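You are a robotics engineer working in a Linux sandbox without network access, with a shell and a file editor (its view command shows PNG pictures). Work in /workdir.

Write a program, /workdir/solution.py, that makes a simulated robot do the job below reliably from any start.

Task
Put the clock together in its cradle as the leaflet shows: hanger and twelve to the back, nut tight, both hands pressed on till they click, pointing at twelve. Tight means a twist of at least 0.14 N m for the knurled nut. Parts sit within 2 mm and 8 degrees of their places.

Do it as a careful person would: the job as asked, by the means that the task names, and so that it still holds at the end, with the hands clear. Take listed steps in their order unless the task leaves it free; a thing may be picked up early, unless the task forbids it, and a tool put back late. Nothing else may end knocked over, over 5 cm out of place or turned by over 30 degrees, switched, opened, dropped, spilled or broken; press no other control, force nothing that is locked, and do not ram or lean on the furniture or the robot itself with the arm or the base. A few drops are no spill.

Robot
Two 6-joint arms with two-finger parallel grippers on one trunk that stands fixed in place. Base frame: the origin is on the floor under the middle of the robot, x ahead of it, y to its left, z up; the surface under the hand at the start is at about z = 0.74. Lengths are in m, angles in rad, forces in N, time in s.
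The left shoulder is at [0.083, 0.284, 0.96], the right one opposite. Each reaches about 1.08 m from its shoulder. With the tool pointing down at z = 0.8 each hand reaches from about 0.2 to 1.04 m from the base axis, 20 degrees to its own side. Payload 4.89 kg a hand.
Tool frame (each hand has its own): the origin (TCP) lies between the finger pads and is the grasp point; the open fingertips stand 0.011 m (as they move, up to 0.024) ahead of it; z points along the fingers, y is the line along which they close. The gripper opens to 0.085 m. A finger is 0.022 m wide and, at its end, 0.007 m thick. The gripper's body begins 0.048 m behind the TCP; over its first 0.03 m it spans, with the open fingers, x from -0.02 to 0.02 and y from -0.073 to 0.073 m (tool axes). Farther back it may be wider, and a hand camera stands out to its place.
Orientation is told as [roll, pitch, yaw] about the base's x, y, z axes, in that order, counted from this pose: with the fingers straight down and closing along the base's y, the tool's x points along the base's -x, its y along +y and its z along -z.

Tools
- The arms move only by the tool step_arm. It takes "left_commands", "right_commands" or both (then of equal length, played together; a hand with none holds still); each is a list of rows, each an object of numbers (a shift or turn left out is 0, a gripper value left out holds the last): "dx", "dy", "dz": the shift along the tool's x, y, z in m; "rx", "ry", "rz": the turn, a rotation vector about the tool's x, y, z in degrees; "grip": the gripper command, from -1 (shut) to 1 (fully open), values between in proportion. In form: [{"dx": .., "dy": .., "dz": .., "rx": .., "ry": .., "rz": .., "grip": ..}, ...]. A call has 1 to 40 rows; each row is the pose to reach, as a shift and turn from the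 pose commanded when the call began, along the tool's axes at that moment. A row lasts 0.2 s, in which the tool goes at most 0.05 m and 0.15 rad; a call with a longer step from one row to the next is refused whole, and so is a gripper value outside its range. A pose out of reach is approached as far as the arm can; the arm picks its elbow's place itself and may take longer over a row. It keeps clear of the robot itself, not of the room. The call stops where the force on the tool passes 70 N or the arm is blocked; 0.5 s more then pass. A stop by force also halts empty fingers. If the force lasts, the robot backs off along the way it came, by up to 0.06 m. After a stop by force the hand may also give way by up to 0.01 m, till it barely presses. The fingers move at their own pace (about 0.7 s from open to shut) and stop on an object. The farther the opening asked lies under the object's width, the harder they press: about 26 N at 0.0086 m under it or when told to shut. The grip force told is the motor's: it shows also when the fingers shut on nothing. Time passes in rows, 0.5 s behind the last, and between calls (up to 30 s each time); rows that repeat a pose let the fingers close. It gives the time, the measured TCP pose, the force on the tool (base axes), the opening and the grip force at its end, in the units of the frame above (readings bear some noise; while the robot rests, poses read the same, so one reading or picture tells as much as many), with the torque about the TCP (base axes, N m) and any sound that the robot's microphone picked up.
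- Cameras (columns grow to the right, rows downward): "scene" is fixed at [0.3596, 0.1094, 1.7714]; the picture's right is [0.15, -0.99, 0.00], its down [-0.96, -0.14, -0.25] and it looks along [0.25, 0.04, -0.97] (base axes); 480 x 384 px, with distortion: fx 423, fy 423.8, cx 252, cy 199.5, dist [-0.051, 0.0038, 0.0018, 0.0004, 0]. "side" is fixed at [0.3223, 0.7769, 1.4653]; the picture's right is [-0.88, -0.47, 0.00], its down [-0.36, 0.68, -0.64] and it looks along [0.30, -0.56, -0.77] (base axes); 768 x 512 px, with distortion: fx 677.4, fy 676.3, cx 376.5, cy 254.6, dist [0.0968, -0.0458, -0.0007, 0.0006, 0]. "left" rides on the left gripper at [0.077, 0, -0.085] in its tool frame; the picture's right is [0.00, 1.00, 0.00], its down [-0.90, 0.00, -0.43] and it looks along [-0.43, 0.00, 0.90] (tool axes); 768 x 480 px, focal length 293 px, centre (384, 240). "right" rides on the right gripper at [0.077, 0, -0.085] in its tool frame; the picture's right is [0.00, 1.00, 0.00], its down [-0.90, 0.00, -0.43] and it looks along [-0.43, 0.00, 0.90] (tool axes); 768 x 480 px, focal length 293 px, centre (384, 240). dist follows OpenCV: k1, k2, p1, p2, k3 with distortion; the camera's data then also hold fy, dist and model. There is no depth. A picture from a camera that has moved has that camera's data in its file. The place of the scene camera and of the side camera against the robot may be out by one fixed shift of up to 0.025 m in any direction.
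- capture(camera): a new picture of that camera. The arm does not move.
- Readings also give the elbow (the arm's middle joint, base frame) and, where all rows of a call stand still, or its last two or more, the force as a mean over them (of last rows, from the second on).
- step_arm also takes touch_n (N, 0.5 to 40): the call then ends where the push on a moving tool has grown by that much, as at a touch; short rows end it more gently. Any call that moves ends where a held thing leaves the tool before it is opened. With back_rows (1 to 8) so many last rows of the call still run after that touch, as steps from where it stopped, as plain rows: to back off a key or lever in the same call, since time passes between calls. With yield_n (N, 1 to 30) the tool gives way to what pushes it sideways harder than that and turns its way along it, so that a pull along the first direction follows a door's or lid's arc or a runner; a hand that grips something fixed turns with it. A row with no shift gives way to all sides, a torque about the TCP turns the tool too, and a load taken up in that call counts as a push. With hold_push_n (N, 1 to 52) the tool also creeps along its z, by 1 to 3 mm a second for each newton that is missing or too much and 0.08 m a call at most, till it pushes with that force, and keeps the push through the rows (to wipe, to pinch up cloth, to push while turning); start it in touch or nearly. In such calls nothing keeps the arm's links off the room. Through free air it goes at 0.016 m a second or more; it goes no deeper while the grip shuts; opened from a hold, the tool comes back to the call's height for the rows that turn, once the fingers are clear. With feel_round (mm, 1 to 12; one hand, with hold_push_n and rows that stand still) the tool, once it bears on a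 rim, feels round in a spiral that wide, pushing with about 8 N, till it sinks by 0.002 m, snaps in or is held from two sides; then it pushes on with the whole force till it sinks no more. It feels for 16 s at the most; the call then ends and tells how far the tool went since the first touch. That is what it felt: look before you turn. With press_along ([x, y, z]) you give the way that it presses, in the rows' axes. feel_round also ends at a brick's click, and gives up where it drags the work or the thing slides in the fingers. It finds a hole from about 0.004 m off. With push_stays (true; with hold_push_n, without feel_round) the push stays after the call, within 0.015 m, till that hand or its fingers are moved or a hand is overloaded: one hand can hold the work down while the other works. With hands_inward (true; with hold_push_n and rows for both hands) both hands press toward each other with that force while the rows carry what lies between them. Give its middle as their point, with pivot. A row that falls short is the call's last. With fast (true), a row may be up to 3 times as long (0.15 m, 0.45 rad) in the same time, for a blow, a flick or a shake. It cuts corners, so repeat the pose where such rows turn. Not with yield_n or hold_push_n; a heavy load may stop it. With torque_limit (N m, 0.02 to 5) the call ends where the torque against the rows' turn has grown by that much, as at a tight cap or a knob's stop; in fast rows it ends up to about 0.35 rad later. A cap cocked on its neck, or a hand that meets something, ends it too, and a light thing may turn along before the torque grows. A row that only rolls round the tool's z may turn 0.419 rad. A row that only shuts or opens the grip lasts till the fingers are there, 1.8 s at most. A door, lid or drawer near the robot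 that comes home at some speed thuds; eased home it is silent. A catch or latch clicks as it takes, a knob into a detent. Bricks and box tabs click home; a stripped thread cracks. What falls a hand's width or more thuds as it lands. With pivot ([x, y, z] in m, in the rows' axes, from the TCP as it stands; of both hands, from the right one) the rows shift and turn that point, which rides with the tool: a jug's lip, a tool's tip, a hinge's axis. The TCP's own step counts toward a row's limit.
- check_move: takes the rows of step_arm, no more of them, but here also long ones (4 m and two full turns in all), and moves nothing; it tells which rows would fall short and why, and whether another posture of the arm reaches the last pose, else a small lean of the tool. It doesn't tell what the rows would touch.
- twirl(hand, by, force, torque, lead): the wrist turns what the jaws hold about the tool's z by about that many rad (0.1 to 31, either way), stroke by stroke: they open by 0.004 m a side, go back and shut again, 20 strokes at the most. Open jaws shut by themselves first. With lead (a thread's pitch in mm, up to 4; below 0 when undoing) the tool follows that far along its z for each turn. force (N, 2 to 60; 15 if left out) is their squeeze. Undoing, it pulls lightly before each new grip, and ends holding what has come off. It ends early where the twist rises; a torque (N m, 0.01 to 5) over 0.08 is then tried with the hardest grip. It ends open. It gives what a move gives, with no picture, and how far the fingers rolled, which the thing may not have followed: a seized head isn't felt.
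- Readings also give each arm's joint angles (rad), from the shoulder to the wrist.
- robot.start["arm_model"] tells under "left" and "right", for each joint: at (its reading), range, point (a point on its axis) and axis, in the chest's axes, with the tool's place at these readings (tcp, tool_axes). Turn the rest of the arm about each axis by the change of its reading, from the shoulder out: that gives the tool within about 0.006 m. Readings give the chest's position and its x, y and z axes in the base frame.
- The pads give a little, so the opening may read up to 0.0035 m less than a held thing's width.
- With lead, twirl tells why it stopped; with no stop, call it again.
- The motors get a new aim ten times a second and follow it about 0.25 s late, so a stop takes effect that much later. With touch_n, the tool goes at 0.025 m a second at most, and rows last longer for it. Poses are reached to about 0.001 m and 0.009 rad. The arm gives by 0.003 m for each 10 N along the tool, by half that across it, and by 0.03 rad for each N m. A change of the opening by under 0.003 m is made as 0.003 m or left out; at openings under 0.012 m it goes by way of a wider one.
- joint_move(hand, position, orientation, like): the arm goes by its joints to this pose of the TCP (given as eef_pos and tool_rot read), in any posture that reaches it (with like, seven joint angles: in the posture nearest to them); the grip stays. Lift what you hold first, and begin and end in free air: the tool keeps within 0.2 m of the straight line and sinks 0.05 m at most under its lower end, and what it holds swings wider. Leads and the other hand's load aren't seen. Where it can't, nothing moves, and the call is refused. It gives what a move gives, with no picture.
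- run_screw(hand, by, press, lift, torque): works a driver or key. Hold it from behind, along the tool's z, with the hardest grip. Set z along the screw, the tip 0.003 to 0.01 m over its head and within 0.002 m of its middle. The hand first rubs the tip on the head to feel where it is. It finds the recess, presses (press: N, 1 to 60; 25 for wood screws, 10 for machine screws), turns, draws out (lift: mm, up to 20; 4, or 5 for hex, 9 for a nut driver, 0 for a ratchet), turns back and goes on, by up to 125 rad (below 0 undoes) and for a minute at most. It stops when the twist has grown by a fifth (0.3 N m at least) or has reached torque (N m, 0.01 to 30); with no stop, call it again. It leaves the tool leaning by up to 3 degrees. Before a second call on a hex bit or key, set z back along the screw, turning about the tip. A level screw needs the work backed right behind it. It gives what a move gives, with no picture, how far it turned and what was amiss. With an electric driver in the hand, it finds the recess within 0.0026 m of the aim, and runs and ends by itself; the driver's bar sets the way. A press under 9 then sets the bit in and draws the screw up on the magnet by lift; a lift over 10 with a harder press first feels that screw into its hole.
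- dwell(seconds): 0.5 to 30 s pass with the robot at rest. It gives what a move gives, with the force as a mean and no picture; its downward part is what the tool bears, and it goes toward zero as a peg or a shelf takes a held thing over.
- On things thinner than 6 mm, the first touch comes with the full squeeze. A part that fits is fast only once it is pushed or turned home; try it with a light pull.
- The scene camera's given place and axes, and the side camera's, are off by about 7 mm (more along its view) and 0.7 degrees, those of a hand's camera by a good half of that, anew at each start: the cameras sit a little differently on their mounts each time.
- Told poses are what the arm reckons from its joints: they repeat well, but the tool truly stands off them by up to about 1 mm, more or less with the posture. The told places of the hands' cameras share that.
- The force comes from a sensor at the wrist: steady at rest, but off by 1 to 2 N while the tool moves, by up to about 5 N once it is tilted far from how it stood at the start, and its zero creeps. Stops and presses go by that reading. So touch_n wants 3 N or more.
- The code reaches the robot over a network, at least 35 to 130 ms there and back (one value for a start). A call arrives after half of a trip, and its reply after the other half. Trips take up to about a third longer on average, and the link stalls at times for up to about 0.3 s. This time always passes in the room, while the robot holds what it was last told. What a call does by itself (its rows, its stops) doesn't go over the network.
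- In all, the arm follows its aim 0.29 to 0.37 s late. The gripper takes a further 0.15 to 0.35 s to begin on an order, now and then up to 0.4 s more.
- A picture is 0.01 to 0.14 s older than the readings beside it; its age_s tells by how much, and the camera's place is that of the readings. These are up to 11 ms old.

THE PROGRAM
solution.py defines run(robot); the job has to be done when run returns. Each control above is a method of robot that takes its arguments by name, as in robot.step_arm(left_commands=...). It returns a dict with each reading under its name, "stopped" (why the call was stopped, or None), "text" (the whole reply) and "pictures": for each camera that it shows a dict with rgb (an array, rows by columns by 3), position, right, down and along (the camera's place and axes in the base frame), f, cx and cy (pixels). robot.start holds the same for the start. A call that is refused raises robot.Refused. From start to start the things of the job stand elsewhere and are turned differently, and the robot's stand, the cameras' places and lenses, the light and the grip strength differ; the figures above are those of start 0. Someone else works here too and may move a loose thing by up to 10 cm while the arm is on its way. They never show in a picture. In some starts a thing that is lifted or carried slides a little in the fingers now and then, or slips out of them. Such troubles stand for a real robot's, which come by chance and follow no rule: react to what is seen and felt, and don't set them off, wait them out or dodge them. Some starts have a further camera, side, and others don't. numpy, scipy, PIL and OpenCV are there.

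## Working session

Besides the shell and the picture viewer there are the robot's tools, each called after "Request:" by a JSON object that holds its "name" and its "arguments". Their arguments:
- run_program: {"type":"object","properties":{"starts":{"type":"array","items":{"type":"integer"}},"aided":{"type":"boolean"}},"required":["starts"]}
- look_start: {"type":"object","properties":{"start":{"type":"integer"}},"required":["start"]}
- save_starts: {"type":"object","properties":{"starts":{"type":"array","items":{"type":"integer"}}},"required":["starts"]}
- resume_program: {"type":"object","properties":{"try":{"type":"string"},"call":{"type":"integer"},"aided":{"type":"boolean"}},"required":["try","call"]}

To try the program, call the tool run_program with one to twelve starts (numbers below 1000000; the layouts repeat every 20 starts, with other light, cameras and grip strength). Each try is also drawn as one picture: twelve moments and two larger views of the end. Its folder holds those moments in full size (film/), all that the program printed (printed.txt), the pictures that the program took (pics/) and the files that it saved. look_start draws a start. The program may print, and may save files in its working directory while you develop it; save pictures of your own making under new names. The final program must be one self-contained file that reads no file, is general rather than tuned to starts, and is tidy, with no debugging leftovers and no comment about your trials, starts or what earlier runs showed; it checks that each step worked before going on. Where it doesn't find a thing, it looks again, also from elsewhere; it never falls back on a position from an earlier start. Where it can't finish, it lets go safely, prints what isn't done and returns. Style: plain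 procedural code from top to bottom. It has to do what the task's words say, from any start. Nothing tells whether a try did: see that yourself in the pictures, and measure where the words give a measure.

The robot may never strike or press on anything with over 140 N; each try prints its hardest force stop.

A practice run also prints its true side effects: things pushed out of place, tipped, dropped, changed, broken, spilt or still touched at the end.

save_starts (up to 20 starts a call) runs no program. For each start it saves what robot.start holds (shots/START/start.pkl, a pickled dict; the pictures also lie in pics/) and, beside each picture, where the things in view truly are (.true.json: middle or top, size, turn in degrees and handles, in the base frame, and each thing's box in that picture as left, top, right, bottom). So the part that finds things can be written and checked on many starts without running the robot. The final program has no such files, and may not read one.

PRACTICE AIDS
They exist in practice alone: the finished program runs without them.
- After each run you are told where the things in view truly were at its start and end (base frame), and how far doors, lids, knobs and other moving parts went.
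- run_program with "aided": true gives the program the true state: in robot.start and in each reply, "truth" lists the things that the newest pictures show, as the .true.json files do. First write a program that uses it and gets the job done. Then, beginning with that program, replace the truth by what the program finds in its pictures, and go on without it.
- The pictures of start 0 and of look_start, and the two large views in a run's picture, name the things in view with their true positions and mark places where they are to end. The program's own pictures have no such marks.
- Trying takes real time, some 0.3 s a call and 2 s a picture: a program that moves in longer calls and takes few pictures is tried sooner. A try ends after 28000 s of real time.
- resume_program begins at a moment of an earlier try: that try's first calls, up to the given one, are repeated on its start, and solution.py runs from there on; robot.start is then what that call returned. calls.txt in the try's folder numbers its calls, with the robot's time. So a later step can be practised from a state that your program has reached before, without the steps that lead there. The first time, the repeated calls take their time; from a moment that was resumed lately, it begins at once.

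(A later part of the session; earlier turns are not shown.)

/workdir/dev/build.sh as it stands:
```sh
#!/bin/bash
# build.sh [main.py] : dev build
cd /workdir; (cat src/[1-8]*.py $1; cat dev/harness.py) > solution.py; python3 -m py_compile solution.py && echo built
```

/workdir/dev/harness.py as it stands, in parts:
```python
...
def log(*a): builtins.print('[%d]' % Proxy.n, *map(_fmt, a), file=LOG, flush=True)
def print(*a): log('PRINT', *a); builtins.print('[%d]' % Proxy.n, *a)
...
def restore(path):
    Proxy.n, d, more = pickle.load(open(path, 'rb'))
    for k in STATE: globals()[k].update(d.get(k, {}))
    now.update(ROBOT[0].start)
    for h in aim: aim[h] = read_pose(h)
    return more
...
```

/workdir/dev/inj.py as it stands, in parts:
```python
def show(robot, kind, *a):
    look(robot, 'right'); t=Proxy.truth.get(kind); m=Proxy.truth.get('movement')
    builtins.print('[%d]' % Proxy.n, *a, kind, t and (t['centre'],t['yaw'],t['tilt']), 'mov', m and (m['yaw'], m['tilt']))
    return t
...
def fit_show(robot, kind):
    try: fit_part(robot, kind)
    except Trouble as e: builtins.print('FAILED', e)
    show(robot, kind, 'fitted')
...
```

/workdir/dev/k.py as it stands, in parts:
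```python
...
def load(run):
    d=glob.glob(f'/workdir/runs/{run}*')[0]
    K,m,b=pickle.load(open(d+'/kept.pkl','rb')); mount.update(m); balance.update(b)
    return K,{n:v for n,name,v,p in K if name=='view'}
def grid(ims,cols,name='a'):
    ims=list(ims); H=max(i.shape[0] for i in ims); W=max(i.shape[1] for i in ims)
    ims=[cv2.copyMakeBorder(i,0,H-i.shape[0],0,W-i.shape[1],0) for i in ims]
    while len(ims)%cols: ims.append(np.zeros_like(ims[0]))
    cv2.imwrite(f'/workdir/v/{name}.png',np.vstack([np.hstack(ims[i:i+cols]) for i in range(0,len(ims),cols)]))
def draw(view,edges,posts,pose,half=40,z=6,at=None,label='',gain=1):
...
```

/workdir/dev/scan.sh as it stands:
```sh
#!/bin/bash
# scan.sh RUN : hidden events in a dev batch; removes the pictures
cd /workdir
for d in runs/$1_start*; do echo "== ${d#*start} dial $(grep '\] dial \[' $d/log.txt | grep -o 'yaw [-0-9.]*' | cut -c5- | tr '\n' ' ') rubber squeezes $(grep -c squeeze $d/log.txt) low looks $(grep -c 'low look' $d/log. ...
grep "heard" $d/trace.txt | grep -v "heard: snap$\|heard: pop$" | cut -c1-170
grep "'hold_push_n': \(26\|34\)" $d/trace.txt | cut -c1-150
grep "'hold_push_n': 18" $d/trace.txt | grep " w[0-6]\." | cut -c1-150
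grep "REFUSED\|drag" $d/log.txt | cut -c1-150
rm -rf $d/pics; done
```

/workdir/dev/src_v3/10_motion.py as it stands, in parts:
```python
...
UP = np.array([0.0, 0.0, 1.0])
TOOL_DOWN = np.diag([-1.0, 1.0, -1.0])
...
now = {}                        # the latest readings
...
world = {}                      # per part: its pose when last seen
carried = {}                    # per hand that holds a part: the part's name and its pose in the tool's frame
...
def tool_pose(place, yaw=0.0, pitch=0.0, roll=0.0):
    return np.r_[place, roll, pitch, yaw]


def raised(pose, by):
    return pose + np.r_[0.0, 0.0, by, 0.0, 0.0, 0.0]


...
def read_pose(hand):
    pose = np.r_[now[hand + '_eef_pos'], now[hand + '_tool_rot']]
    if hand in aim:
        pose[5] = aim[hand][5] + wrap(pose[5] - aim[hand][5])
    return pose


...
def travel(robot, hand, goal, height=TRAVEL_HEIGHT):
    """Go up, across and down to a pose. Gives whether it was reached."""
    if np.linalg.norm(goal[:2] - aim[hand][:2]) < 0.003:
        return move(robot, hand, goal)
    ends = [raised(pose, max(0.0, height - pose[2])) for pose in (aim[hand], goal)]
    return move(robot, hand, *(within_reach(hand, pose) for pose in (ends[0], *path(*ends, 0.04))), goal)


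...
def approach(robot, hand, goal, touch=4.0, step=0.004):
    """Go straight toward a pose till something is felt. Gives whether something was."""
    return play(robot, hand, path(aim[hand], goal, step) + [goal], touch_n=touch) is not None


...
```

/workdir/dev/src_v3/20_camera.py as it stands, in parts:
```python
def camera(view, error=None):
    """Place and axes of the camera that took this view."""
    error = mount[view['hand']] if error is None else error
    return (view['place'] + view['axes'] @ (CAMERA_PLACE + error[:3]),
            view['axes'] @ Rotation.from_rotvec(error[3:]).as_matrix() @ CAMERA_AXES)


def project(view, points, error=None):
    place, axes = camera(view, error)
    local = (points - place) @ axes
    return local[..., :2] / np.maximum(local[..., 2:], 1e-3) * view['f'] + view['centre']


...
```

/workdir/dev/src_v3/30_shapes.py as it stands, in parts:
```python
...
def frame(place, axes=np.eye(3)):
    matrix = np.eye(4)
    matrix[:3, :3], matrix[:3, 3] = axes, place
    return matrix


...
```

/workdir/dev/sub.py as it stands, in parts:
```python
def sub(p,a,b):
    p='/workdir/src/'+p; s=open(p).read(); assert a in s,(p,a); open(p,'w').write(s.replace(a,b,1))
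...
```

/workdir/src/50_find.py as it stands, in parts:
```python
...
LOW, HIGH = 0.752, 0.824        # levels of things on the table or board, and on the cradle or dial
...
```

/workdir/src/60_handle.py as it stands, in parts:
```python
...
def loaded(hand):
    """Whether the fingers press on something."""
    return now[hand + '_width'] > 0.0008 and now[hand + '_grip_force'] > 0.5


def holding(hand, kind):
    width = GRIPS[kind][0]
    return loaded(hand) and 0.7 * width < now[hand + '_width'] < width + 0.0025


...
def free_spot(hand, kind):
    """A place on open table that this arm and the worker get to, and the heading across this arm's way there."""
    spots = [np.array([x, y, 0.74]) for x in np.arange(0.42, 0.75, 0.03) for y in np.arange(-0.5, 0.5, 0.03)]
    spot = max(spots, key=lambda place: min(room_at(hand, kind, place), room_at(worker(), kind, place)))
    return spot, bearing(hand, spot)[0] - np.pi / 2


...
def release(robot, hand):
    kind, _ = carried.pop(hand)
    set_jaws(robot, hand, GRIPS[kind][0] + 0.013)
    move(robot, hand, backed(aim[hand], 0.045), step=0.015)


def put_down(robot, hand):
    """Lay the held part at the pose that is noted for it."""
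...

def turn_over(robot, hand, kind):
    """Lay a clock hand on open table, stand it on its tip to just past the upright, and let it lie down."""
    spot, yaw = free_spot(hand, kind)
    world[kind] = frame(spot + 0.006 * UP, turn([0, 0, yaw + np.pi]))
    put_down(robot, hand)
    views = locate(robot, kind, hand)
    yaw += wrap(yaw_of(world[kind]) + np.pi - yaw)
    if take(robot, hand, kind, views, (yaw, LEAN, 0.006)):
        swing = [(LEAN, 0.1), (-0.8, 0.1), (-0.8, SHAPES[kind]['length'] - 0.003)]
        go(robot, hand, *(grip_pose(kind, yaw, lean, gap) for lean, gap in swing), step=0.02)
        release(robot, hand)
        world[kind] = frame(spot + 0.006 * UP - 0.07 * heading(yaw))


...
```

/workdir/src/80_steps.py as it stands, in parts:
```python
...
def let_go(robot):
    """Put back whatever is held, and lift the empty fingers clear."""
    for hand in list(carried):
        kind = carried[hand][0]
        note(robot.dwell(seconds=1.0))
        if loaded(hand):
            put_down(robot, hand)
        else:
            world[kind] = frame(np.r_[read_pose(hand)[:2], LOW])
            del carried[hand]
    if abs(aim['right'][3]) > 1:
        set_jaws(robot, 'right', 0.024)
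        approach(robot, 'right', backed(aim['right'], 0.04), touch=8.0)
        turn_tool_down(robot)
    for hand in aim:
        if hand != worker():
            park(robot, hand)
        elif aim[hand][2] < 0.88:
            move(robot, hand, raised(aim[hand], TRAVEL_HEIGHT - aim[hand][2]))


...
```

```bash
cd /workdir && ls runs/058_start69; grep -n "INJECT\|nut" runs/058_start69/log.txt | head -20 | cut -c1-200; grep -h "INJECT nut" runs/*/log.txt | cut -c1-200; grep -h "truth nut" runs/*/log.txt | grep -o "tilt [0-9]*" | sort | uniq -c | sort -k3 -n | tail -22 | tr '\n' ';'; cat dev/k.py dev/lib.py | head -70
```

```text
calls.txt
cp_brass_washer.pkl
cp_dial.pkl
cp_movement.pkl
cp_nut.pkl
cp_rubber_washer.pkl
film
film.png
kept.pkl
log.txt
printed.txt
solution.py
trace.txt
6:[19] nut [ 639.8 -486.4  751. ] yaw 0.0 tilt 31.5
8:[19] minute hand [ 631.3 -422.4  757. ] yaw 18.0 tilt 0.0
23:[89] INJECT movement at [-26.6 -81.7  81.2] lies [ -16.9 -122.6  -39.3] 0
64:[173] INJECT rubber washer at [ -78.3 -127.    75.2] lies [-138.9 -194.6  -61.2] 180
135:[323] INJECT brass washer at [-1.2 -0.  76.5] lies [-49.9 -93.6 -61.2] 0
169:[408] ==== checkpoint nut robot t 705.100 real 831.408
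170:[412] locate nut [ 637.8 -484.7  750.2] yaw 3.4 tilt 26.7
172:[418]       truth nut [ 638. -484.  748.] yaw -165.000 tilt 29 z [0.74, 0.757]
174:[420]       truth nut [ 638. -484.  748.] yaw -165.000 tilt 29 z [0.74, 0.757]
176:[431] locate nut [ 638.3 -484.2  750.2] yaw 3.4 tilt 26.8
178:[437]       truth nut [ 638. -484.  748.] yaw -164.000 tilt 29 z [0.74, 0.757]
180:[439]       truth nut [ 638. -484.  748.] yaw -164.000 tilt 29 z [0.74, 0.757]
182:[450] locate nut [ 638.7 -484.3  750.3] yaw 3.4 tilt 26.8
184:[461] locate nut [ 638.6 -483.9  750. ] yaw -5.5 tilt 26.5
185:[465] locate nut [ 638.6 -484.3  750. ] yaw 3.5 tilt 26.8
187:[470]       truth nut [ 639. -484.  748.] yaw -164.000 tilt 28 z [0.74, 0.756]
189:[472]       truth nut [ 639. -484.  748.] yaw -164.000 tilt 28 z [0.74, 0.756]
191:[476] in hand nut [ 0.4 -0.1 18.5] was [ 0.5 -0.4 18.5] [ 639.2 -484.   774. ] yaw 3.3 tilt 26.5 support 0.770 0.773 slide 0.350
192:[476]       truth nut in hand [ 639. -483.  773.] yaw -163.000 tilt 29 z [0.765, 0.782]
193:[479] INJECT nut at [ -11.9 -267.4   -1.8] lies [   6.1 -396.6  -43.2] 90
[414] INJECT nut at [-26.8 -23.5  82. ] lies [-103.2  -92.8  -59.9] 0
[428] INJECT nut at [-108.2 -227.2   -2. ] lies [-108.7 -351.3  -58.7] 0
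[398] INJECT nut at [ -19.7 -189.6   -2.4] lies [  38.7 -264.2  -58.9] 0
[429] INJECT nut at [ 1.2  0.7 81.1] lies [-20.6 -93.2 -58.9] 0
[395] INJECT nut at [ -30.5 -305.    -3.4] lies [ -29.8 -420.3  -59.6] 0
[385] INJECT nut at [ -13.  -114.2   81.2] lies [ -19.1 -189.1  -60.3] 0
[479] INJECT nut at [ -11.9 -267.4   -1.8] lies [   6.1 -396.6  -43.2] 90
[1235] INJECT nut at [ -75.5 -127.2   81.3] lies [-114.5 -190.1  -51.7] 0
    349 tilt 0;     16 tilt 1;      1 tilt 3;      1 tilt 4;      2 tilt 28;     15 tilt 29;      3 tilt 41;     14 tilt 90;import glob,pickle,os,sys
for f in sorted(glob.glob('/workdir/src/[1-8]*.py')): exec(compile(open(f).read(),f,'exec'))
np.set_printoptions(precision=2,suppress=True,linewidth=200)
def log(*a): pass
def keep(*a): pass
def load(run):
    d=glob.glob(f'/workdir/runs/{run}*')[0]
    K,m,b=pickle.load(open(d+'/kept.pkl','rb')); mount.update(m); balance.update(b)
    return K,{n:v for n,name,v,p in K if name=='view'}
def grid(ims,cols,name='a'):
    ims=list(ims); H=max(i.shape[0] for i in ims); W=max(i.shape[1] for i in ims)
    ims=[cv2.copyMakeBorder(i,0,H-i.shape[0],0,W-i.shape[1],0) for i in ims]
    while len(ims)%cols: ims.append(np.zeros_like(ims[0]))
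    cv2.imwrite(f'/workdir/v/{name}.png',np.vstack([np.hstack(ims[i:i+cols]) for i in range(0,len(ims),cols)]))
def draw(view,edges,posts,pose,half=40,z=6,at=None,label='',gain=1):
    c=np.round(project(view,(pose[:3,3] if at is None else at)[None])[0]).astype(int)
    im=cv2.getRectSubPix(view['rgb'],(2*half+1,2*half+1),tuple(map(float,c)))[:,:,::-1]
    im=cv2.resize(im,None,fx=z,fy=z,interpolation=cv2.INTER_CUBIC if z>=1 else cv2.INTER_AREA)
    if gain!=1: im=(255*(im/255.)**(1/gain)).astype('u1')
    if edges or posts:
      for q in drawn_edges(view,edges,posts,pose)[1]:
        u=((q-c+half+.5)*z-.5).round().astype(int)
        if 0<=u[0]<im.shape[1] and 0<=u[1]<im.shape[0]: im[u[1],u[0]]=(0,0,255); im[max(u[1]-1,0),u[0]]=(0,0,255)
    cv2.putText(im,str(label),(3,14),0,.5,(0,255,0)); return im
def tip(view): return view['place']+view['axes'][:,2]*0.022
if __name__=='__main__':
    # k.py run mode n...   mode: f full (half size), F full, t tip crop, p posed
    K,V=load(sys.argv[1]); mode=sys.argv[2]; ns=list(map(int,sys.argv[3:])); ims=[]
    for n in ns:
        if mode in 'fF':
            im=V[n]['rgb'][:,:,::-1].copy(); im=cv2.resize(im,None,fx=.6,fy=.6,interpolation=cv2.INTER_AREA) if mode=='f' else im; cv2.putText(im,str(n),(3,14),0,.5,(0,255,0)); ims.append(im)
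        if mode=='t': ims.append(draw(V[n],[],[],np.eye(4),60,3,tip(V[n])+0.008*V[n]['axes'][:,2],n,1.3))
        if mode=='p':
            for m,name,v,p in K:
                if m==n and p is not None:
                    kind=name.replace(' in hand',''); sh=SHAPES.get(kind,{'edges':[],'posts':SHAFT}); half={'dial':160,'movement':90}.get(kind,45)
                    ims.append(draw(v,sh['edges']+sh.get('hanger',[]),sh.get('posts',[]),p,half,max(1,200//half),label=n,gain=1.3))
    grid(ims,min(len(ims),{'f':3,'F':2}.get(mode,4)))
import glob,pickle,os
for f in sorted(glob.glob('/workdir/src/[1-4]*.py')): exec(compile(open(f).read(),f,'exec'))
DATA={int(f.split('start')[1].split('/')[0]):f for f in sorted(glob.glob('/workdir/runs/00[67]_*/data.pkl'))}
def get(s):
    d=pickle.load(open(DATA[s],'rb')); V=d['V']
    for h in ['left','right']:
        mount[h]=np.zeros(6); set_balance(h,[V['S%s%d'%(h[0],i)] for i in range(4)])
    if os.path.exists(f'/workdir/dev/mount{s}.pkl'): mount.update(pickle.load(open(f'/workdir/dev/mount{s}.pkl','rb')))
    return V,d['T'],d['C']
def u8(im): return np.clip(im[::-1,::-1,::-1]*255,0,255).astype('u1').copy()
def grid(ims,cols,name='a'):
    ims=list(ims)
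    while len(ims)%cols: ims.append(np.zeros_like(ims[0]))
    cv2.imwrite(f'/workdir/v/{name}.png',np.vstack([np.hstack(ims[i:i+cols]) for i in range(0,len(ims),cols)]))
```

```bash
cd /workdir && sed -n 193,215p runs/058_start69/log.txt | cut -c1-160; cat > dev/t20.py <<'E'
import sys; sys.argv=['x']
exec(open('/workdir/dev/k.py').read().split("if __name__")[0])
K,V=load('058_start69')
ims=[]
for n,v in V.items():
    t=v['truth'].get('nut')
    if n>=479 and t and t['tilt']==90:
        c=np.array(t['centre']); px=project(v,c[None])[0]; d=np.linalg.norm(c-camera(v)[0])
        if 30<px[0]<738 and 30<px[1]<450 and d<0.42:
            print(n,t['centre'],t['yaw'],round(d,3)); ims.append(draw(v,[],[],np.eye(4),30,4,c,n))
grid(ims[:12],6)
E
python3 dev/t20.py | head -14
```

```text
[479] INJECT nut at [ -11.9 -267.4   -1.8] lies [   6.1 -396.6  -43.2] 90
[479] PRINT With the nut: the right arm stopped: injected drop.
[483] miss right [ 1. -1.  1.  1.  9.  0.]
[489] on seat nut [633.7 -30.2 826.8] yaw 0.3 tilt 0.0 off [-0.2 -0.7 -7.2] support 0.565 colour -0.485
[489]       truth nut [ 640. -426.  759.] yaw 135.000 tilt 90 z [0.744, 0.773]
[496] on seat nut [631.8 -27.6 835.8] yaw 1.9 tilt 20.1 off [-2.1  1.9 -3.8] support 0.404 colour -0.180
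[496]       truth nut [ 640. -426.  759.] yaw 135.000 tilt 90 z [0.744, 0.773]
[500] locate nut None
[520] locate nut None
[524] locate nut None
[540] PRINT With the nut: the nut was not found.
[547] on seat nut [633.8 -30.3 827.1] yaw 0.3 tilt 0.0 off [-0.1 -0.7 -7. ] support 0.533 colour -0.491
[547]       truth nut [ 640. -426.  759.] yaw 135.000 tilt 90 z [0.744, 0.773]
[554] on seat nut [632.  -27.6 835.5] yaw 1.8 tilt 19.5 off [-1.8  1.9 -4. ] support 0.423 colour -0.198
[554]       truth nut [ 640. -426.  759.] yaw 135.000 tilt 90 z [0.744, 0.773]
[565] miss right [-1.6 -0.6 -2.   2.  -2.  -2. ]
[575] locate nut None
[579] locate nut None
[595] PRINT With the nut: the nut was not found.
[602] on seat nut [633.6 -30.2 826.7] yaw 0.3 tilt 0.0 off [-0.3 -0.7 -7.4] support 0.593 colour -0.498
[602]       truth nut [ 640. -426.  759.] yaw 135.000 tilt 90 z [0.744, 0.773]
[609] on seat nut [632.  -27.5 835.3] yaw 1.9 tilt 20.4 off [-1.9  2.  -4.3] support 0.422 colour -0.189
[609]       truth nut [ 640. -426.  759.] yaw 135.000 tilt 90 z [0.744, 0.773]
498 [0.64, -0.426, 0.759] 45.0 0.293
500 [0.64, -0.426, 0.759] 45.0 0.227
506 [0.64, -0.426, 0.759] 45.0 0.391
508 [0.64, -0.426, 0.759] 45.0 0.403
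530 [0.64, -0.426, 0.759] 45.0 0.405
560 [0.64, -0.426, 0.759] 45.0 0.391
562 [0.64, -0.426, 0.759] 45.0 0.404
585 [0.64, -0.426, 0.759] 45.0 0.405
615 [0.64, -0.426, 0.759] 45.0 0.391
617 [0.64, -0.426, 0.759] 45.0 0.404
639 [0.64, -0.426, 0.759] 45.0 0.405
669 [0.64, -0.426, 0.759] 45.0 0.391
671 [0.64, -0.426, 0.759] 45.0 0.403
693 [0.64, -0.426, 0.759] 45.0 0.405
```

View /workdir/v/a.png

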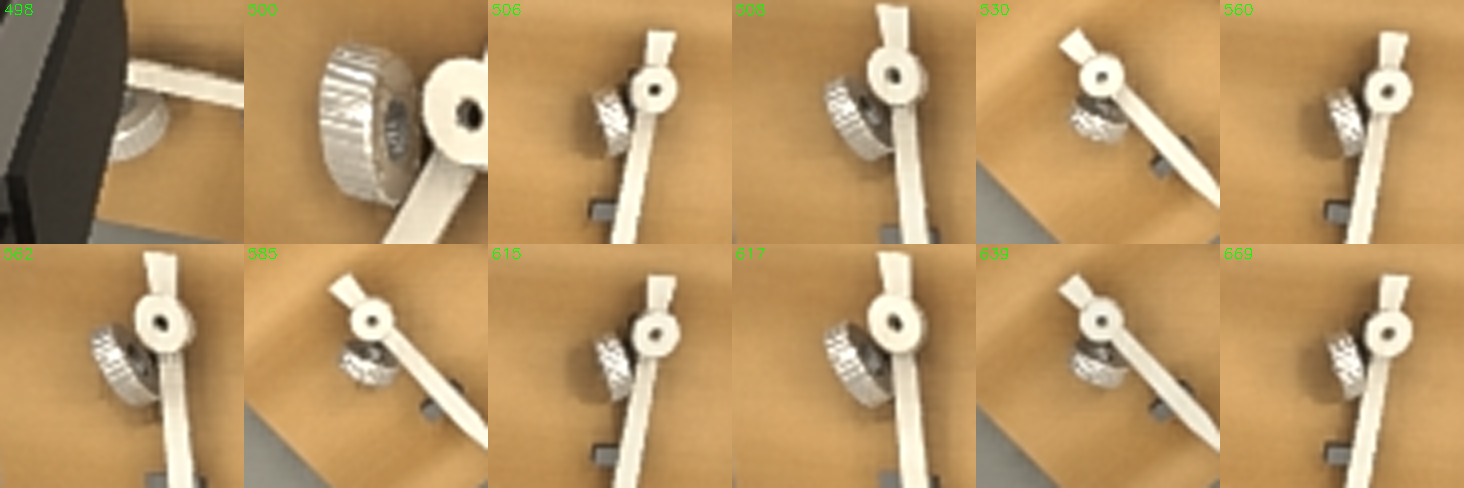

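```bash
cd /workdir && dev/build.sh
```

```text
built
```

Request:
{"name": "run_program", "arguments": {"starts": [3312,3313,3314,3315,3316,3317,3318,3319,4311,4309,4303,4306]}}

```text
start 3312: the program ran to its end; ended at 768 s after 344 calls; force stops 0; side effects: none; picture: runs/075_start3312/film.png
truly, at the start (base frame, m): clock movement middle [0.575, 0.113, 0.763], turned 31.0 degrees; rubber washer middle [0.503, -0.13, 0.756], turned -82.0 degrees; poured clock face middle [0.604, 0.343, 0.818], turned -89.0 degrees; brass washer middle [0.511, -0.184, 0.756], turned -82.0 degrees; knurled nut middle [0.611, -0.322, 0.744], turned 140.0 degrees; hour hand middle [0.614, -0.14, 0.758], turned -82.0 degrees; minute hand middle [0.633, -0.198, 0.758], turned -82.0 degrees; clock parts board middle [0.578, -0.175, 0.747], turned -82.0 degrees; dial rest middle [0.604, 0.343, 0.777], turned -117.0 degrees
truly, at the end (base frame, m): clock movement middle [0.696, 0.12, 0.825], turned -89.0 degrees; rubber washer middle [0.686, 0.12, 0.819], turned -124.0 degrees; poured clock face middle [0.686, 0.12, 0.823], turned -90.0 degrees; brass washer middle [0.686, 0.12, 0.827], turned -121.0 degrees; knurled nut middle [0.685, 0.12, 0.831], turned 97.0 degrees; hour hand middle [0.704, 0.12, 0.839], turned -91.0 degrees; minute hand middle [0.715, 0.12, 0.846], turned -90.0 degrees
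[342] The clock is put together.

start 3313: the program ran to its end; ended at 783 s after 344 calls; force stops 0; side effects: none; picture: runs/075_start3313/film.png
truly, at the start (base frame, m): clock movement middle [0.831, -0.236, 0.763], turned 60.0 degrees; rubber washer middle [0.547, -0.22, 0.756], turned -86.0 degrees; poured clock face middle [0.756, 0.149, 0.818], turned -75.0 degrees; brass washer middle [0.551, -0.275, 0.756], turned -86.0 degrees; knurled nut middle [0.621, -0.443, 0.744], turned -113.0 degrees; hour hand middle [0.657, -0.237, 0.758], turned -86.0 degrees; minute hand middle [0.672, -0.296, 0.758], turned -86.0 degrees; dial rest middle [0.756, 0.149, 0.777], turned -103.0 degrees; clock parts board middle [0.619, -0.27, 0.747], turned -86.0 degrees
truly, at the end (base frame, m): clock movement middle [0.746, -0.03, 0.825], turned -89.0 degrees; rubber washer middle [0.736, -0.03, 0.819], turned -109.0 degrees; poured clock face middle [0.735, -0.03, 0.823], turned -89.0 degrees; brass washer middle [0.736, -0.03, 0.827], turned -106.0 degrees; knurled nut middle [0.735, -0.03, 0.831], turned -153.0 degrees; hour hand middle [0.754, -0.031, 0.839], turned -92.0 degrees; minute hand middle [0.765, -0.03, 0.846], turned -91.0 degrees
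[342] The clock is put together.

start 3314: the program ran to its end; ended at 734 s after 345 calls; force stops 0; side effects: none; picture: runs/075_start3314/film.png
truly, at the start (base frame, m): clock movement middle [0.853, -0.009, 0.763], turned -58.0 degrees; rubber washer middle [0.644, -0.165, 0.756], turned -96.0 degrees; poured clock face middle [0.732, 0.29, 0.818], turned -92.0 degrees; brass washer middle [0.638, -0.22, 0.756], turned -96.0 degrees; knurled nut middle [0.711, -0.388, 0.744], turned -8.0 degrees; hour hand middle [0.749, -0.202, 0.758], turned -96.0 degrees; minute hand middle [0.754, -0.262, 0.758], turned -96.0 degrees; clock parts board middle [0.706, -0.227, 0.747], turned -96.0 degrees; dial rest middle [0.732, 0.29, 0.777], turned -120.0 degrees
truly, at the end (base frame, m): clock movement middle [0.796, 0.07, 0.825], turned -89.0 degrees; rubber washer middle [0.786, 0.07, 0.819], turned -118.0 degrees; poured clock face middle [0.786, 0.07, 0.823], turned -87.0 degrees; brass washer middle [0.785, 0.07, 0.827], turned -124.0 degrees; knurled nut middle [0.785, 0.07, 0.831], turned -45.0 degrees; hour hand middle [0.804, 0.071, 0.839], turned -88.0 degrees; minute hand middle [0.815, 0.071, 0.846], turned -89.0 degrees
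[343] The clock is put together.

start 3315: the program ran to its end; ended at 774 s after 361 calls; force stops 0; side effects: none; picture: runs/075_start3315/film.png
truly, at the start (base frame, m): clock movement middle [0.743, 0.03, 0.763], turned -95.0 degrees; rubber washer middle [0.557, -0.087, 0.756], turned -101.0 degrees; poured clock face middle [0.606, 0.312, 0.818], turned -41.0 degrees; brass washer middle [0.547, -0.141, 0.756], turned -101.0 degrees; knurled nut middle [0.622, -0.355, 0.744], turned 87.0 degrees; hour hand middle [0.659, -0.133, 0.758], turned -101.0 degrees; minute hand middle [0.658, -0.194, 0.758], turned -101.0 degrees; dial rest middle [0.606, 0.312, 0.777], turned -69.0 degrees; clock parts board middle [0.613, -0.154, 0.747], turned -101.0 degrees
truly, at the end (base frame, m): clock movement middle [0.696, 0.12, 0.825], turned -92.0 degrees; rubber washer middle [0.685, 0.12, 0.819], turned -143.0 degrees; poured clock face middle [0.685, 0.121, 0.823], turned -93.0 degrees; brass washer middle [0.685, 0.12, 0.827], turned -139.0 degrees; knurled nut middle [0.685, 0.12, 0.831], turned 48.0 degrees; hour hand middle [0.704, 0.12, 0.839], turned -91.0 degrees; minute hand middle [0.715, 0.119, 0.846], turned -92.0 degrees
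[359] The clock is put together.

start 3316: the program ran to its end; ended at 747 s after 341 calls; force stops 0; side effects: none; picture: runs/075_start3316/film.png
truly, at the start (base frame, m): clock movement middle [0.742, 0.191, 0.763], turned -98.0 degrees; rubber washer middle [0.704, -0.089, 0.756], turned -114.0 degrees; poured clock face middle [0.604, 0.272, 0.818], turned -75.0 degrees; brass washer middle [0.682, -0.139, 0.756], turned -114.0 degrees; knurled nut middle [0.524, -0.41, 0.744], turned 149.0 degrees; hour hand middle [0.793, -0.156, 0.758], turned -114.0 degrees; minute hand middle [0.779, -0.215, 0.758], turned -114.0 degrees; dial rest middle [0.604, 0.272, 0.777], turned -103.0 degrees; leaflet middle [0.921, 0.183, 0.873], turned -93.0 degrees; clock parts board middle [0.744, -0.167, 0.747], turned -114.0 degrees
truly, at the end (base frame, m): clock movement middle [0.696, 0.07, 0.825], turned -88.0 degrees; rubber washer middle [0.685, 0.071, 0.819], turned -143.0 degrees; poured clock face middle [0.686, 0.071, 0.823], turned -92.0 degrees; brass washer middle [0.685, 0.07, 0.827], turned -143.0 degrees; knurled nut middle [0.685, 0.07, 0.831], turned 112.0 degrees; hour hand middle [0.704, 0.069, 0.839], turned -92.0 degrees; minute hand middle [0.715, 0.069, 0.846], turned -92.0 degrees
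[339] The clock is put together.

start 3317: the program ran to its end; ended at 818 s after 380 calls; force stops 0; side effects: none; picture: runs/075_start3317/film.png
truly, at the start (base frame, m): clock movement middle [0.626, 0.181, 0.763], turned -91.0 degrees; rubber washer middle [0.609, -0.179, 0.756], turned -71.0 degrees; poured clock face middle [0.715, 0.297, 0.818], turned -52.0 degrees; brass washer middle [0.626, -0.231, 0.756], turned -71.0 degrees; knurled nut middle [0.711, -0.382, 0.744], turned 91.0 degrees; hour hand middle [0.719, -0.168, 0.758], turned -71.0 degrees; minute hand middle [0.749, -0.221, 0.758], turned -71.0 degrees; dial rest middle [0.715, 0.297, 0.777], turned -80.0 degrees; clock parts board middle [0.691, -0.209, 0.747], turned -71.0 degrees; leaflet middle [1.011, 0.139, 0.873], turned -87.0 degrees
truly, at the end (base frame, m): clock movement middle [0.746, 0.07, 0.825], turned -92.0 degrees; rubber washer middle [0.735, 0.07, 0.819], turned -126.0 degrees; poured clock face middle [0.735, 0.07, 0.823], turned -95.0 degrees; brass washer middle [0.735, 0.07, 0.827], turned -112.0 degrees; knurled nut middle [0.735, 0.07, 0.831], turned 58.0 degrees; hour hand middle [0.754, 0.068, 0.839], turned -95.0 degrees; minute hand middle [0.765, 0.068, 0.846], turned -95.0 degrees
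[290] With the hour hand: the right arm stopped: stopped in row 5 (right hand): the held thing left the tool; the commanded pose is now the measured one.
[377] The clock is put together.

start 3318: the program ran to its end; ended at 871 s after 407 calls; force stops 0; side effects: none; picture: runs/075_start3318/film.png
truly, at the start (base frame, m): clock movement middle [0.521, 0.013, 0.763], turned 139.0 degrees; rubber washer middle [0.598, -0.135, 0.756], turned -99.0 degrees; poured clock face middle [0.527, 0.448, 0.818], turned -98.0 degrees; brass washer middle [0.59, -0.19, 0.756], turned -99.0 degrees; knurled nut middle [0.409, -0.175, 0.744], turned 81.0 degrees; hour hand middle [0.701, -0.178, 0.758], turned -99.0 degrees; minute hand middle [0.703, -0.239, 0.758], turned -99.0 degrees; clock parts board middle [0.657, -0.201, 0.747], turned -99.0 degrees; dial rest middle [0.527, 0.448, 0.777], turned -126.0 degrees; leaflet middle [0.817, 0.215, 0.873], turned -110.0 degrees
truly, at the end (base frame, m): clock movement middle [0.646, 0.17, 0.825], turned -88.0 degrees; rubber washer middle [0.635, 0.17, 0.819], turned -131.0 degrees; poured clock face middle [0.635, 0.169, 0.823], turned -89.0 degrees; brass washer middle [0.635, 0.17, 0.827], turned -138.0 degrees; knurled nut middle [0.635, 0.17, 0.831], turned 24.0 degrees; hour hand middle [0.654, 0.17, 0.838], turned -89.0 degrees; minute hand middle [0.664, 0.17, 0.845], turned -90.0 degrees; dial rest middle [0.527, 0.448, 0.777], turned -126.0 degrees
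[205] With the brass washer: the brass washer has slid in the fingers.
[348] The hour hand did not sit right.
[398] The minute hand did not sit right.
[405] The clock is put together.

start 3319: the program ran to its end; ended at 800 s after 354 calls; force stops 0; side effects: none; picture: runs/075_start3319/film.png
truly, at the start (base frame, m): clock movement middle [0.71, 0.079, 0.763], turned -64.0 degrees; rubber washer middle [0.548, -0.071, 0.756], turned -73.0 degrees; poured clock face middle [0.638, 0.34, 0.818], turned -39.0 degrees; brass washer middle [0.564, -0.124, 0.756], turned -73.0 degrees; knurled nut middle [0.576, -0.283, 0.744], turned -136.0 degrees; hour hand middle [0.659, -0.063, 0.758], turned -73.0 degrees; minute hand middle [0.687, -0.117, 0.758], turned -73.0 degrees; dial rest middle [0.638, 0.34, 0.777], turned -67.0 degrees; clock parts board middle [0.629, -0.103, 0.747], turned -73.0 degrees
truly, at the end (base frame, m): clock movement middle [0.696, 0.17, 0.825], turned -89.0 degrees; rubber washer middle [0.685, 0.17, 0.819], turned -114.0 degrees; poured clock face middle [0.686, 0.17, 0.823], turned -89.0 degrees; brass washer middle [0.686, 0.17, 0.827], turned -114.0 degrees; knurled nut middle [0.685, 0.17, 0.831], turned -93.0 degrees; hour hand middle [0.704, 0.171, 0.839], turned -89.0 degrees; minute hand middle [0.715, 0.17, 0.846], turned -89.0 degrees
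[352] The clock is put together.

start 4311: the program ran to its end; ended at 907 s after 400 calls; force stops 0; side effects: none; picture: runs/075_start4311/film.png
truly, at the start (base frame, m): clock movement middle [0.801, 0.066, 0.763], turned 6.0 degrees; rubber washer middle [0.777, -0.1, 0.756], turned -96.0 degrees; poured clock face middle [0.662, 0.362, 0.818], turned -89.0 degrees; brass washer middle [0.771, -0.154, 0.756], turned -96.0 degrees; knurled nut middle [0.628, -0.28, 0.744], turned 147.0 degrees; hour hand middle [0.882, -0.136, 0.758], turned -96.0 degrees; minute hand middle [0.887, -0.197, 0.758], turned -96.0 degrees; dial rest middle [0.662, 0.362, 0.777], turned -117.0 degrees; clock parts board middle [0.839, -0.162, 0.747], turned -96.0 degrees
truly, at the end (base frame, m): clock movement middle [0.746, 0.17, 0.825], turned -89.0 degrees; rubber washer middle [0.736, 0.17, 0.819], turned -137.0 degrees; poured clock face middle [0.736, 0.17, 0.823], turned -88.0 degrees; brass washer middle [0.735, 0.17, 0.827], turned -135.0 degrees; knurled nut middle [0.735, 0.17, 0.831], turned 100.0 degrees; hour hand middle [0.754, 0.171, 0.839], turned -88.0 degrees; minute hand middle [0.765, 0.171, 0.846], turned -89.0 degrees
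[397] The clock is put together.

start 4309: the program ran to its end; ended at 756 s after 343 calls; force stops 0; side effects: none; picture: runs/075_start4309/film.png
truly, at the start (base frame, m): clock movement middle [0.598, -0.171, 0.763], turned -150.0 degrees; rubber washer middle [0.517, -0.369, 0.756], turned -72.0 degrees; poured clock face middle [0.555, 0.225, 0.818], turned -36.0 degrees; brass washer middle [0.534, -0.421, 0.756], turned -72.0 degrees; knurled nut middle [0.638, -0.484, 0.748], turned 105.0 degrees; hour hand middle [0.628, -0.359, 0.758], turned -72.0 degrees; minute hand middle [0.657, -0.412, 0.758], turned -72.0 degrees; dial rest middle [0.555, 0.225, 0.777], turned -64.0 degrees; clock parts board middle [0.598, -0.4, 0.747], turned -72.0 degrees; leaflet middle [0.87, 0.066, 0.873], turned -80.0 degrees
truly, at the end (base frame, m): clock movement middle [0.646, -0.03, 0.825], turned -92.0 degrees; rubber washer middle [0.635, -0.031, 0.819], turned -121.0 degrees; poured clock face middle [0.636, -0.03, 0.823], turned -94.0 degrees; brass washer middle [0.635, -0.03, 0.827], turned -95.0 degrees; knurled nut middle [0.635, -0.03, 0.831], turned 161.0 degrees; hour hand middle [0.654, -0.031, 0.839], turned -93.0 degrees; minute hand middle [0.665, -0.032, 0.846], turned -93.0 degrees; clock parts board middle [0.598, -0.4, 0.747], turned -72.0 degrees
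[341] The clock is put together.

start 4303: the program ran to its end; ended at 836 s after 387 calls; force stops 0; side effects: none; picture: runs/075_start4303/film.png
truly, at the start (base frame, m): clock movement middle [0.697, -0.079, 0.763], turned 176.0 degrees; rubber washer middle [0.699, -0.209, 0.756], turned -90.0 degrees; poured clock face middle [0.694, 0.279, 0.818], turned -91.0 degrees; brass washer middle [0.699, -0.264, 0.756], turned -90.0 degrees; knurled nut middle [0.637, -0.281, 0.744], turned -119.0 degrees; hour hand middle [0.808, -0.234, 0.758], turned -90.0 degrees; minute hand middle [0.818, -0.294, 0.758], turned -90.0 degrees; dial rest middle [0.694, 0.279, 0.777], turned -119.0 degrees; clock parts board middle [0.767, -0.264, 0.747], turned -90.0 degrees
truly, at the end (base frame, m): clock movement middle [0.746, 0.07, 0.825], turned -91.0 degrees; rubber washer middle [0.735, 0.07, 0.819], turned -117.0 degrees; poured clock face middle [0.735, 0.07, 0.823], turned -91.0 degrees; brass washer middle [0.736, 0.071, 0.827], turned -115.0 degrees; knurled nut middle [0.735, 0.07, 0.831], turned 136.0 degrees; hour hand middle [0.754, 0.07, 0.839], turned -91.0 degrees; minute hand middle [0.765, 0.069, 0.846], turned -92.0 degrees
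[233] With the nut: the right arm stopped: stopped in row 6 (right hand): the held thing left the tool; the commanded pose is now the measured one.
[385] The clock is put together.

start 4306: the program ran to its end; ended at 1222 s after 710 calls; force stops 0; side effects: none; picture: runs/075_start4306/film.png
truly, at the start (base frame, m): clock movement middle [0.442, -0.104, 0.763], turned -172.0 degrees; rubber washer middle [0.658, -0.288, 0.756], turned -87.0 degrees; poured clock face middle [0.487, 0.212, 0.818], turned -77.0 degrees; brass washer middle [0.661, -0.342, 0.756], turned -87.0 degrees; knurled nut middle [0.707, -0.367, 0.752], turned 94.0 degrees; hour hand middle [0.768, -0.307, 0.758], turned -87.0 degrees; minute hand middle [0.782, -0.366, 0.758], turned -87.0 degrees; leaflet middle [0.802, 0.056, 0.873], turned -84.0 degrees; dial rest middle [0.487, 0.212, 0.777], turned -105.0 degrees; clock parts board middle [0.729, -0.339, 0.747], turned -87.0 degrees
truly, at the end (base frame, m): clock movement middle [0.597, 0.02, 0.825], turned -90.0 degrees; rubber washer middle [0.585, 0.02, 0.819], turned -137.0 degrees; poured clock face middle [0.585, 0.02, 0.823], turned -86.0 degrees; brass washer middle [0.66, -0.343, 0.765], turned -155.0 degrees; knurled nut middle [0.707, -0.367, 0.752], turned 94.0 degrees; hour hand middle [0.768, -0.307, 0.758], turned -87.0 degrees; minute hand middle [0.782, -0.366, 0.758], turned -87.0 degrees
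[204] With the brass washer: the brass washer has slipped out.
[275] With the brass washer: the brass washer was not found.
[380] With the brass washer: the brass washer was not found.
[447] With the brass washer: the brass washer was not found.
[514] With the brass washer: the brass washer was not found.
[581] With the brass washer: the brass washer was not found.
[646] With the brass washer: the brass washer was not found.
[708] With the brass washer: the brass washer was not found.
[708] Not done: brass washer, nut, hour hand, minute hand (the brass washer could not be fitted).
```

```bash
cd /workdir; awk '/checkpoint brass/{f=1} f' runs/075_start4306/log.txt | head -30 | cut -c1-220; sed -n '/^19[5-9] /p;/^20[0-6] /p' runs/075_start4306/trace.txt | cut -c1-200; cat > dev/t20.py <<'E'
import sys; sys.argv=['x']
exec(open('/workdir/dev/k.py').read().split("if __name__")[0])
K,V=load('075_start4306')
ims=[]; c=np.array([.66,-.343,.762])
for n,v in V.items():
    if 190<n<300:
        px=project(v,c[None])[0]; d=np.linalg.norm(c-camera(v)[0])
        if 30<px[0]<738 and 30<px[1]<450 and d<0.42:
            ims.append(draw(v,[],[],np.eye(4),30 if d>.15 else 60,4 if d>.15 else 2,c,'%d %.2f'%(n,d)))
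grid(ims[:18],6)
E
python3 dev/t20.py
```

```text
[187] ==== checkpoint brass washer robot t 321.500 real 372.055
[188] miss right [ 1.4 -0.3  1.1  2.   5.   5. ]
[192] locate brass washer [ 660.8 -342.3  756.6] yaw 0.0 tilt 0.0
[196] low look [ 660.9 -342.4  756.8] yaw 0.0 tilt 0.0 0.887 yaw 25.000 lean 0.000
[198] at depth [-0.1  0.5 -0.1  3.  -4.   3.7] 0.825
[201] in hand brass washer [ 0.1 -0.1 17.6] was [ 0.2 -0.5 17.6] [ 661.  -342.1  782.1] yaw -0.0 tilt 1.6 support 0.753 0.758 slide 0.366
[203] in hand brass washer [ 0.2 -0.  17.6] was [ 0.1 -0.1 17.6] [ 565.3 -169.9  782.1] yaw 0.0 tilt 2.6 support 0.823 0.817 slide 0.149
[204] PRINT With the brass washer: the brass washer has slipped out.
[213] tap False [ 0.2  0.1  0.   3.  -3.   1. ]
[223] on seat brass washer [585.9  20.5 825.9] yaw 0.1 tilt 0.0 off [ 0.5  0.4 -1. ] support 0.383 colour 0.009
[227] locate brass washer None
[247] locate brass washer None
[251] locate brass washer None
[255] locate brass washer None
[275] locate brass washer None
[275] PRINT With the brass washer: the brass washer was not found.
[278] tap False [-0.2 -0.1  0.  -3.  -2.  -2. ]
[288] on seat brass washer [586.2  20.8 825.6] yaw 0.1 tilt 0.0 off [ 0.8  0.8 -1.2] support 0.419 colour 0.011
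[299] miss right [-2.  -0.3  0.3  0.   0.   7. ]
[309] locate brass washer None
[313] locate brass washer [650.   25.3 824.8] yaw -5.0 tilt 31.6
[317] locate brass washer [649.2  24.4 825.4] yaw -5.6 tilt 39.1
[319] miss right [-80.1 -55.3  -0.6   0.   -1.   -0.6]
[321] low look [649.1  24.5 824.7] yaw -9.5 tilt 42.5 0.414 yaw 27.138 lean 0.000
[323] at depth [-15.7 -20.7  65.3  72.4 -59.2  21.8] 0.375
[324] miss right [-33.4 -17.4 -45.   -0.   -2.    1. ]
[328] locate brass washer None
[348] locate brass washer None
[352] locate brass washer None
[356] locate brass washer None
195 step_arm r t341 p[ 660.7 -342.   796. ] r[ 0.2 -0.2 25.2] F[-0.7 -0.3  0.1] w34.0 g0 {'touch_n': 4.0} | 
197 step_arm r t343 p[ 660.8 -341.9  774.3] r[ 0.2 -0.2 25.2] F[-0.1  0.4  0.3] w34.0 g0 {'touch_n': 4.0} | 
199 step_arm r t345 p[ 660.8 -342.   774.4] r[ 0.2 -0.2 25.2] F[-0.2  0.7  0.3] w20.8 g43  | 
200 step_arm r t346 p[ 661.  -342.   799.7] r[ 0.2 -0.2 25.2] F[-1.1  0.6 -0.4] w20.8 g43  | 
202 step_arm r t349 p[ 565.4 -169.9  799.7] r[ 0.2 -0.2 25.2] F[-0.6  0.3  0.1] w20.4 g43  | 
204 step_arm r t352 p[585.8  20.1 877.8] r[0.1 0.  0.2] F[-0.9 -0.2 -0.4] w1.6 g37  | 
205 dwell r t354 p[585.8  20.  877.8] r[0.  0.  0.2] F[-0.8 -0.1 -0.3] w1.6 g37 {'seconds': 1.0} | 
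206 step_arm r t357 p[ 659.5 -341.8  820.2] r[-2.7 -0.2 24.9] F[-0.4  0.4  0.2] w1.6 g37  | 
```

View /workdir/v/a.png

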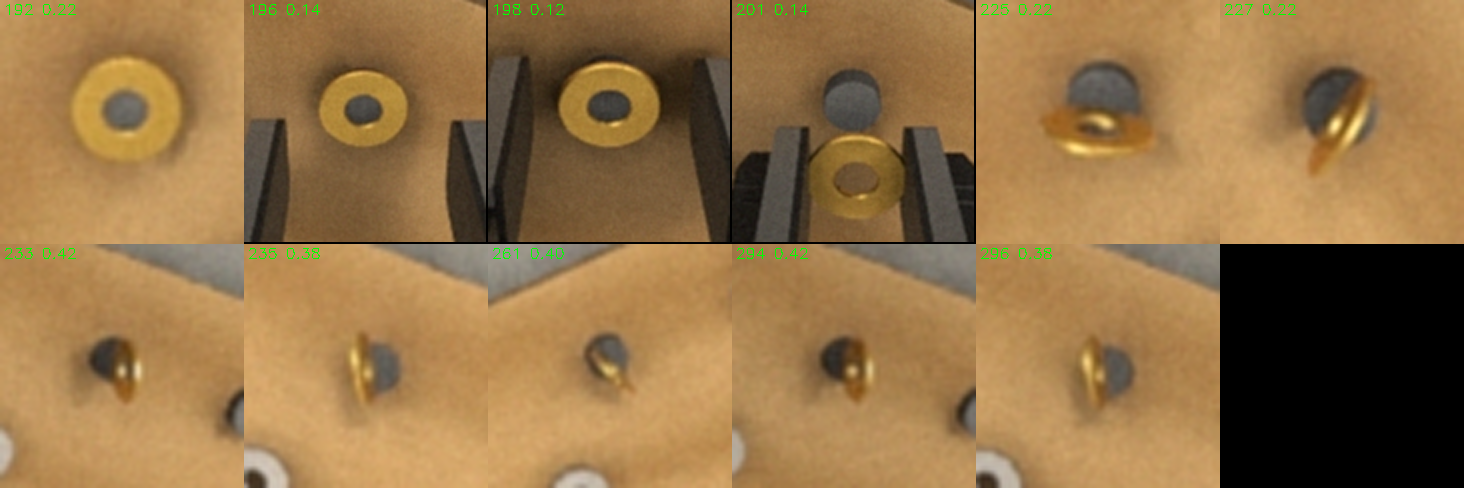

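```bash
cd /workdir && cat > dev/e.py <<'E'
from sub import *
sub('60_handle.py','''def turn_over(robot''','''def lay_flat(robot, hand):
    """Let a part that has turned on edge slide off the slanted fingers, just over open table."""
    kind = carried[hand][0]
    spot, yaw = free_spot(hand, kind)
    pose = tool_pose(spot + 0.038 * UP, yaw + np.pi / 2, roll=0.6)
    travel(robot, hand, raised(pose, 0.08))
    approach(robot, hand, pose)
    release(robot, hand)
    world[kind] = frame(np.r_[spot[:2], LOW])


def turn_over(robot''')
sub('80_steps.py','''        if loaded(hand):
            put_down(robot, hand)
        else:
            world[kind] = frame(np.r_[read_pose(hand)[:2], LOW])
            del carried[hand]
''','''        if not loaded(hand):
            world[kind] = frame(np.r_[read_pose(hand)[:2], LOW])
            del carried[hand]
        elif holding(hand, kind) or kind.endswith(('movement', 'dial')):
            put_down(robot, hand)
        else:
            lay_flat(robot, hand)
''')
E
python3 dev/e.py; sed -n '200,208p' runs/075_start4306/calls.txt | cut -c1-140
cat > dev/r2.py <<'E'

def main(robot):
    restore('/workdir/runs/075_start4306/cp_brass_washer.pkl')
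    carried['right'] = 'brass washer', frame(np.array([0, 0, 0.0176]), TOOL_DOWN)
    log('w', now['right_width'] * 1000)
    let_go(robot)
    show(robot, 'brass washer', 'laid')
    fit_show(robot, 'brass washer')
E
dev/build.sh "dev/inj.py dev/r2.py"; dev/scan.sh 075
```

```text
200 346.5 s step_arm
201 346.5 s capture
202 349.1 s step_arm
203 349.2 s capture
204 352.0 s step_arm
205 353.6 s dwell
206 357.3 s step_arm
207 360.4 s step_arm
208 361.7 s step_arm
built
== 3312 dial 0.0 0.1 0.0 -0.0  rubber squeezes 1 low looks 6 pushes 0
== 3313 dial 0.0 1.5 1.1 0.9  rubber squeezes 1 low looks 6 pushes 1
== 3314 dial 0.0 3.3 2.9 2.7  rubber squeezes 1 low looks 6 pushes 1
== 3315 dial 0.0 -2.9 -2.6 -2.4  rubber squeezes 2 low looks 7 pushes 1
== 3316 dial 0.0 -1.3 -1.6 -1.7  rubber squeezes 1 low looks 6 pushes 0
== 3317 dial 0.0 -5.9 -5.2 -5.0  rubber squeezes 1 low looks 7 pushes 3
== 3318 dial 0.0 0.7 0.4 1.2 0.9 1.3  rubber squeezes 1 low looks 7 pushes 1
== 3319 dial 0.0 1.6 1.5 1.3  rubber squeezes 1 low looks 7 pushes 0
== 4303 dial 0.0 -1.7 -1.0 -0.9  rubber squeezes 1 low looks 8 pushes 1
== 4306 dial 0.0  rubber squeezes 1 low looks 4 pushes 1
== 4309 dial 0.0 -4.4 -4.1 -3.9  rubber squeezes 1 low looks 6 pushes 2
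296 step_arm r t680 p[634.8 -30.1 865.5] r[ 0.   0.  -2.8] F[-1.5 -0.3 18.3] w3.1 g5 {'hold_push_n': 18.0} | heard: snap
== 4311 dial 0.0 2.3 2.3 2.2  rubber squeezes 1 low looks 7 pushes 0
```

Request:
{"name": "resume_program", "arguments": {"try": "runs/075_start4306", "call": 204, "aided": true}}

```text
start 4306: the program ran to its end; ended at 497 s after 82 calls; force stops 0; side effects: none; picture: runs/076_start4306/film.png
truly, at the start (base frame, m): clock movement middle [0.442, -0.104, 0.763], turned -172.0 degrees; rubber washer middle [0.658, -0.288, 0.756], turned -87.0 degrees; poured clock face middle [0.487, 0.212, 0.818], turned -77.0 degrees; brass washer middle [0.661, -0.342, 0.756], turned -87.0 degrees; knurled nut middle [0.707, -0.367, 0.752], turned 94.0 degrees; hour hand middle [0.768, -0.307, 0.758], turned -87.0 degrees; minute hand middle [0.782, -0.366, 0.758], turned -87.0 degrees; leaflet middle [0.802, 0.056, 0.873], turned -84.0 degrees; dial rest middle [0.487, 0.212, 0.777], turned -105.0 degrees; clock parts board middle [0.729, -0.339, 0.747], turned -87.0 degrees
truly, at the end (base frame, m): clock movement middle [0.597, 0.02, 0.825], turned -90.0 degrees; rubber washer middle [0.585, 0.02, 0.819], turned -137.0 degrees; poured clock face middle [0.585, 0.02, 0.823], turned -86.0 degrees; brass washer middle [0.586, 0.02, 0.827], turned 35.0 degrees; knurled nut middle [0.707, -0.367, 0.752], turned 94.0 degrees; hour hand middle [0.768, -0.307, 0.758], turned -87.0 degrees; minute hand middle [0.782, -0.366, 0.758], turned -87.0 degrees; leaflet middle [0.802, 0.056, 0.873], turned -84.0 degrees; dial rest middle [0.487, 0.212, 0.777], turned -105.0 degrees; clock parts board middle [0.729, -0.339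, 0.747], turned -87.0 degrees
[196] laid brass washer ([0.485, -0.434, 0.741], 135.0, 180) mov (-90.0, 0)
[212] With the brass washer: the brass washer has slipped out.
[269] fitted brass washer ([0.586, 0.02, 0.827], 35.0, 180) mov (-90.0, 0)
```

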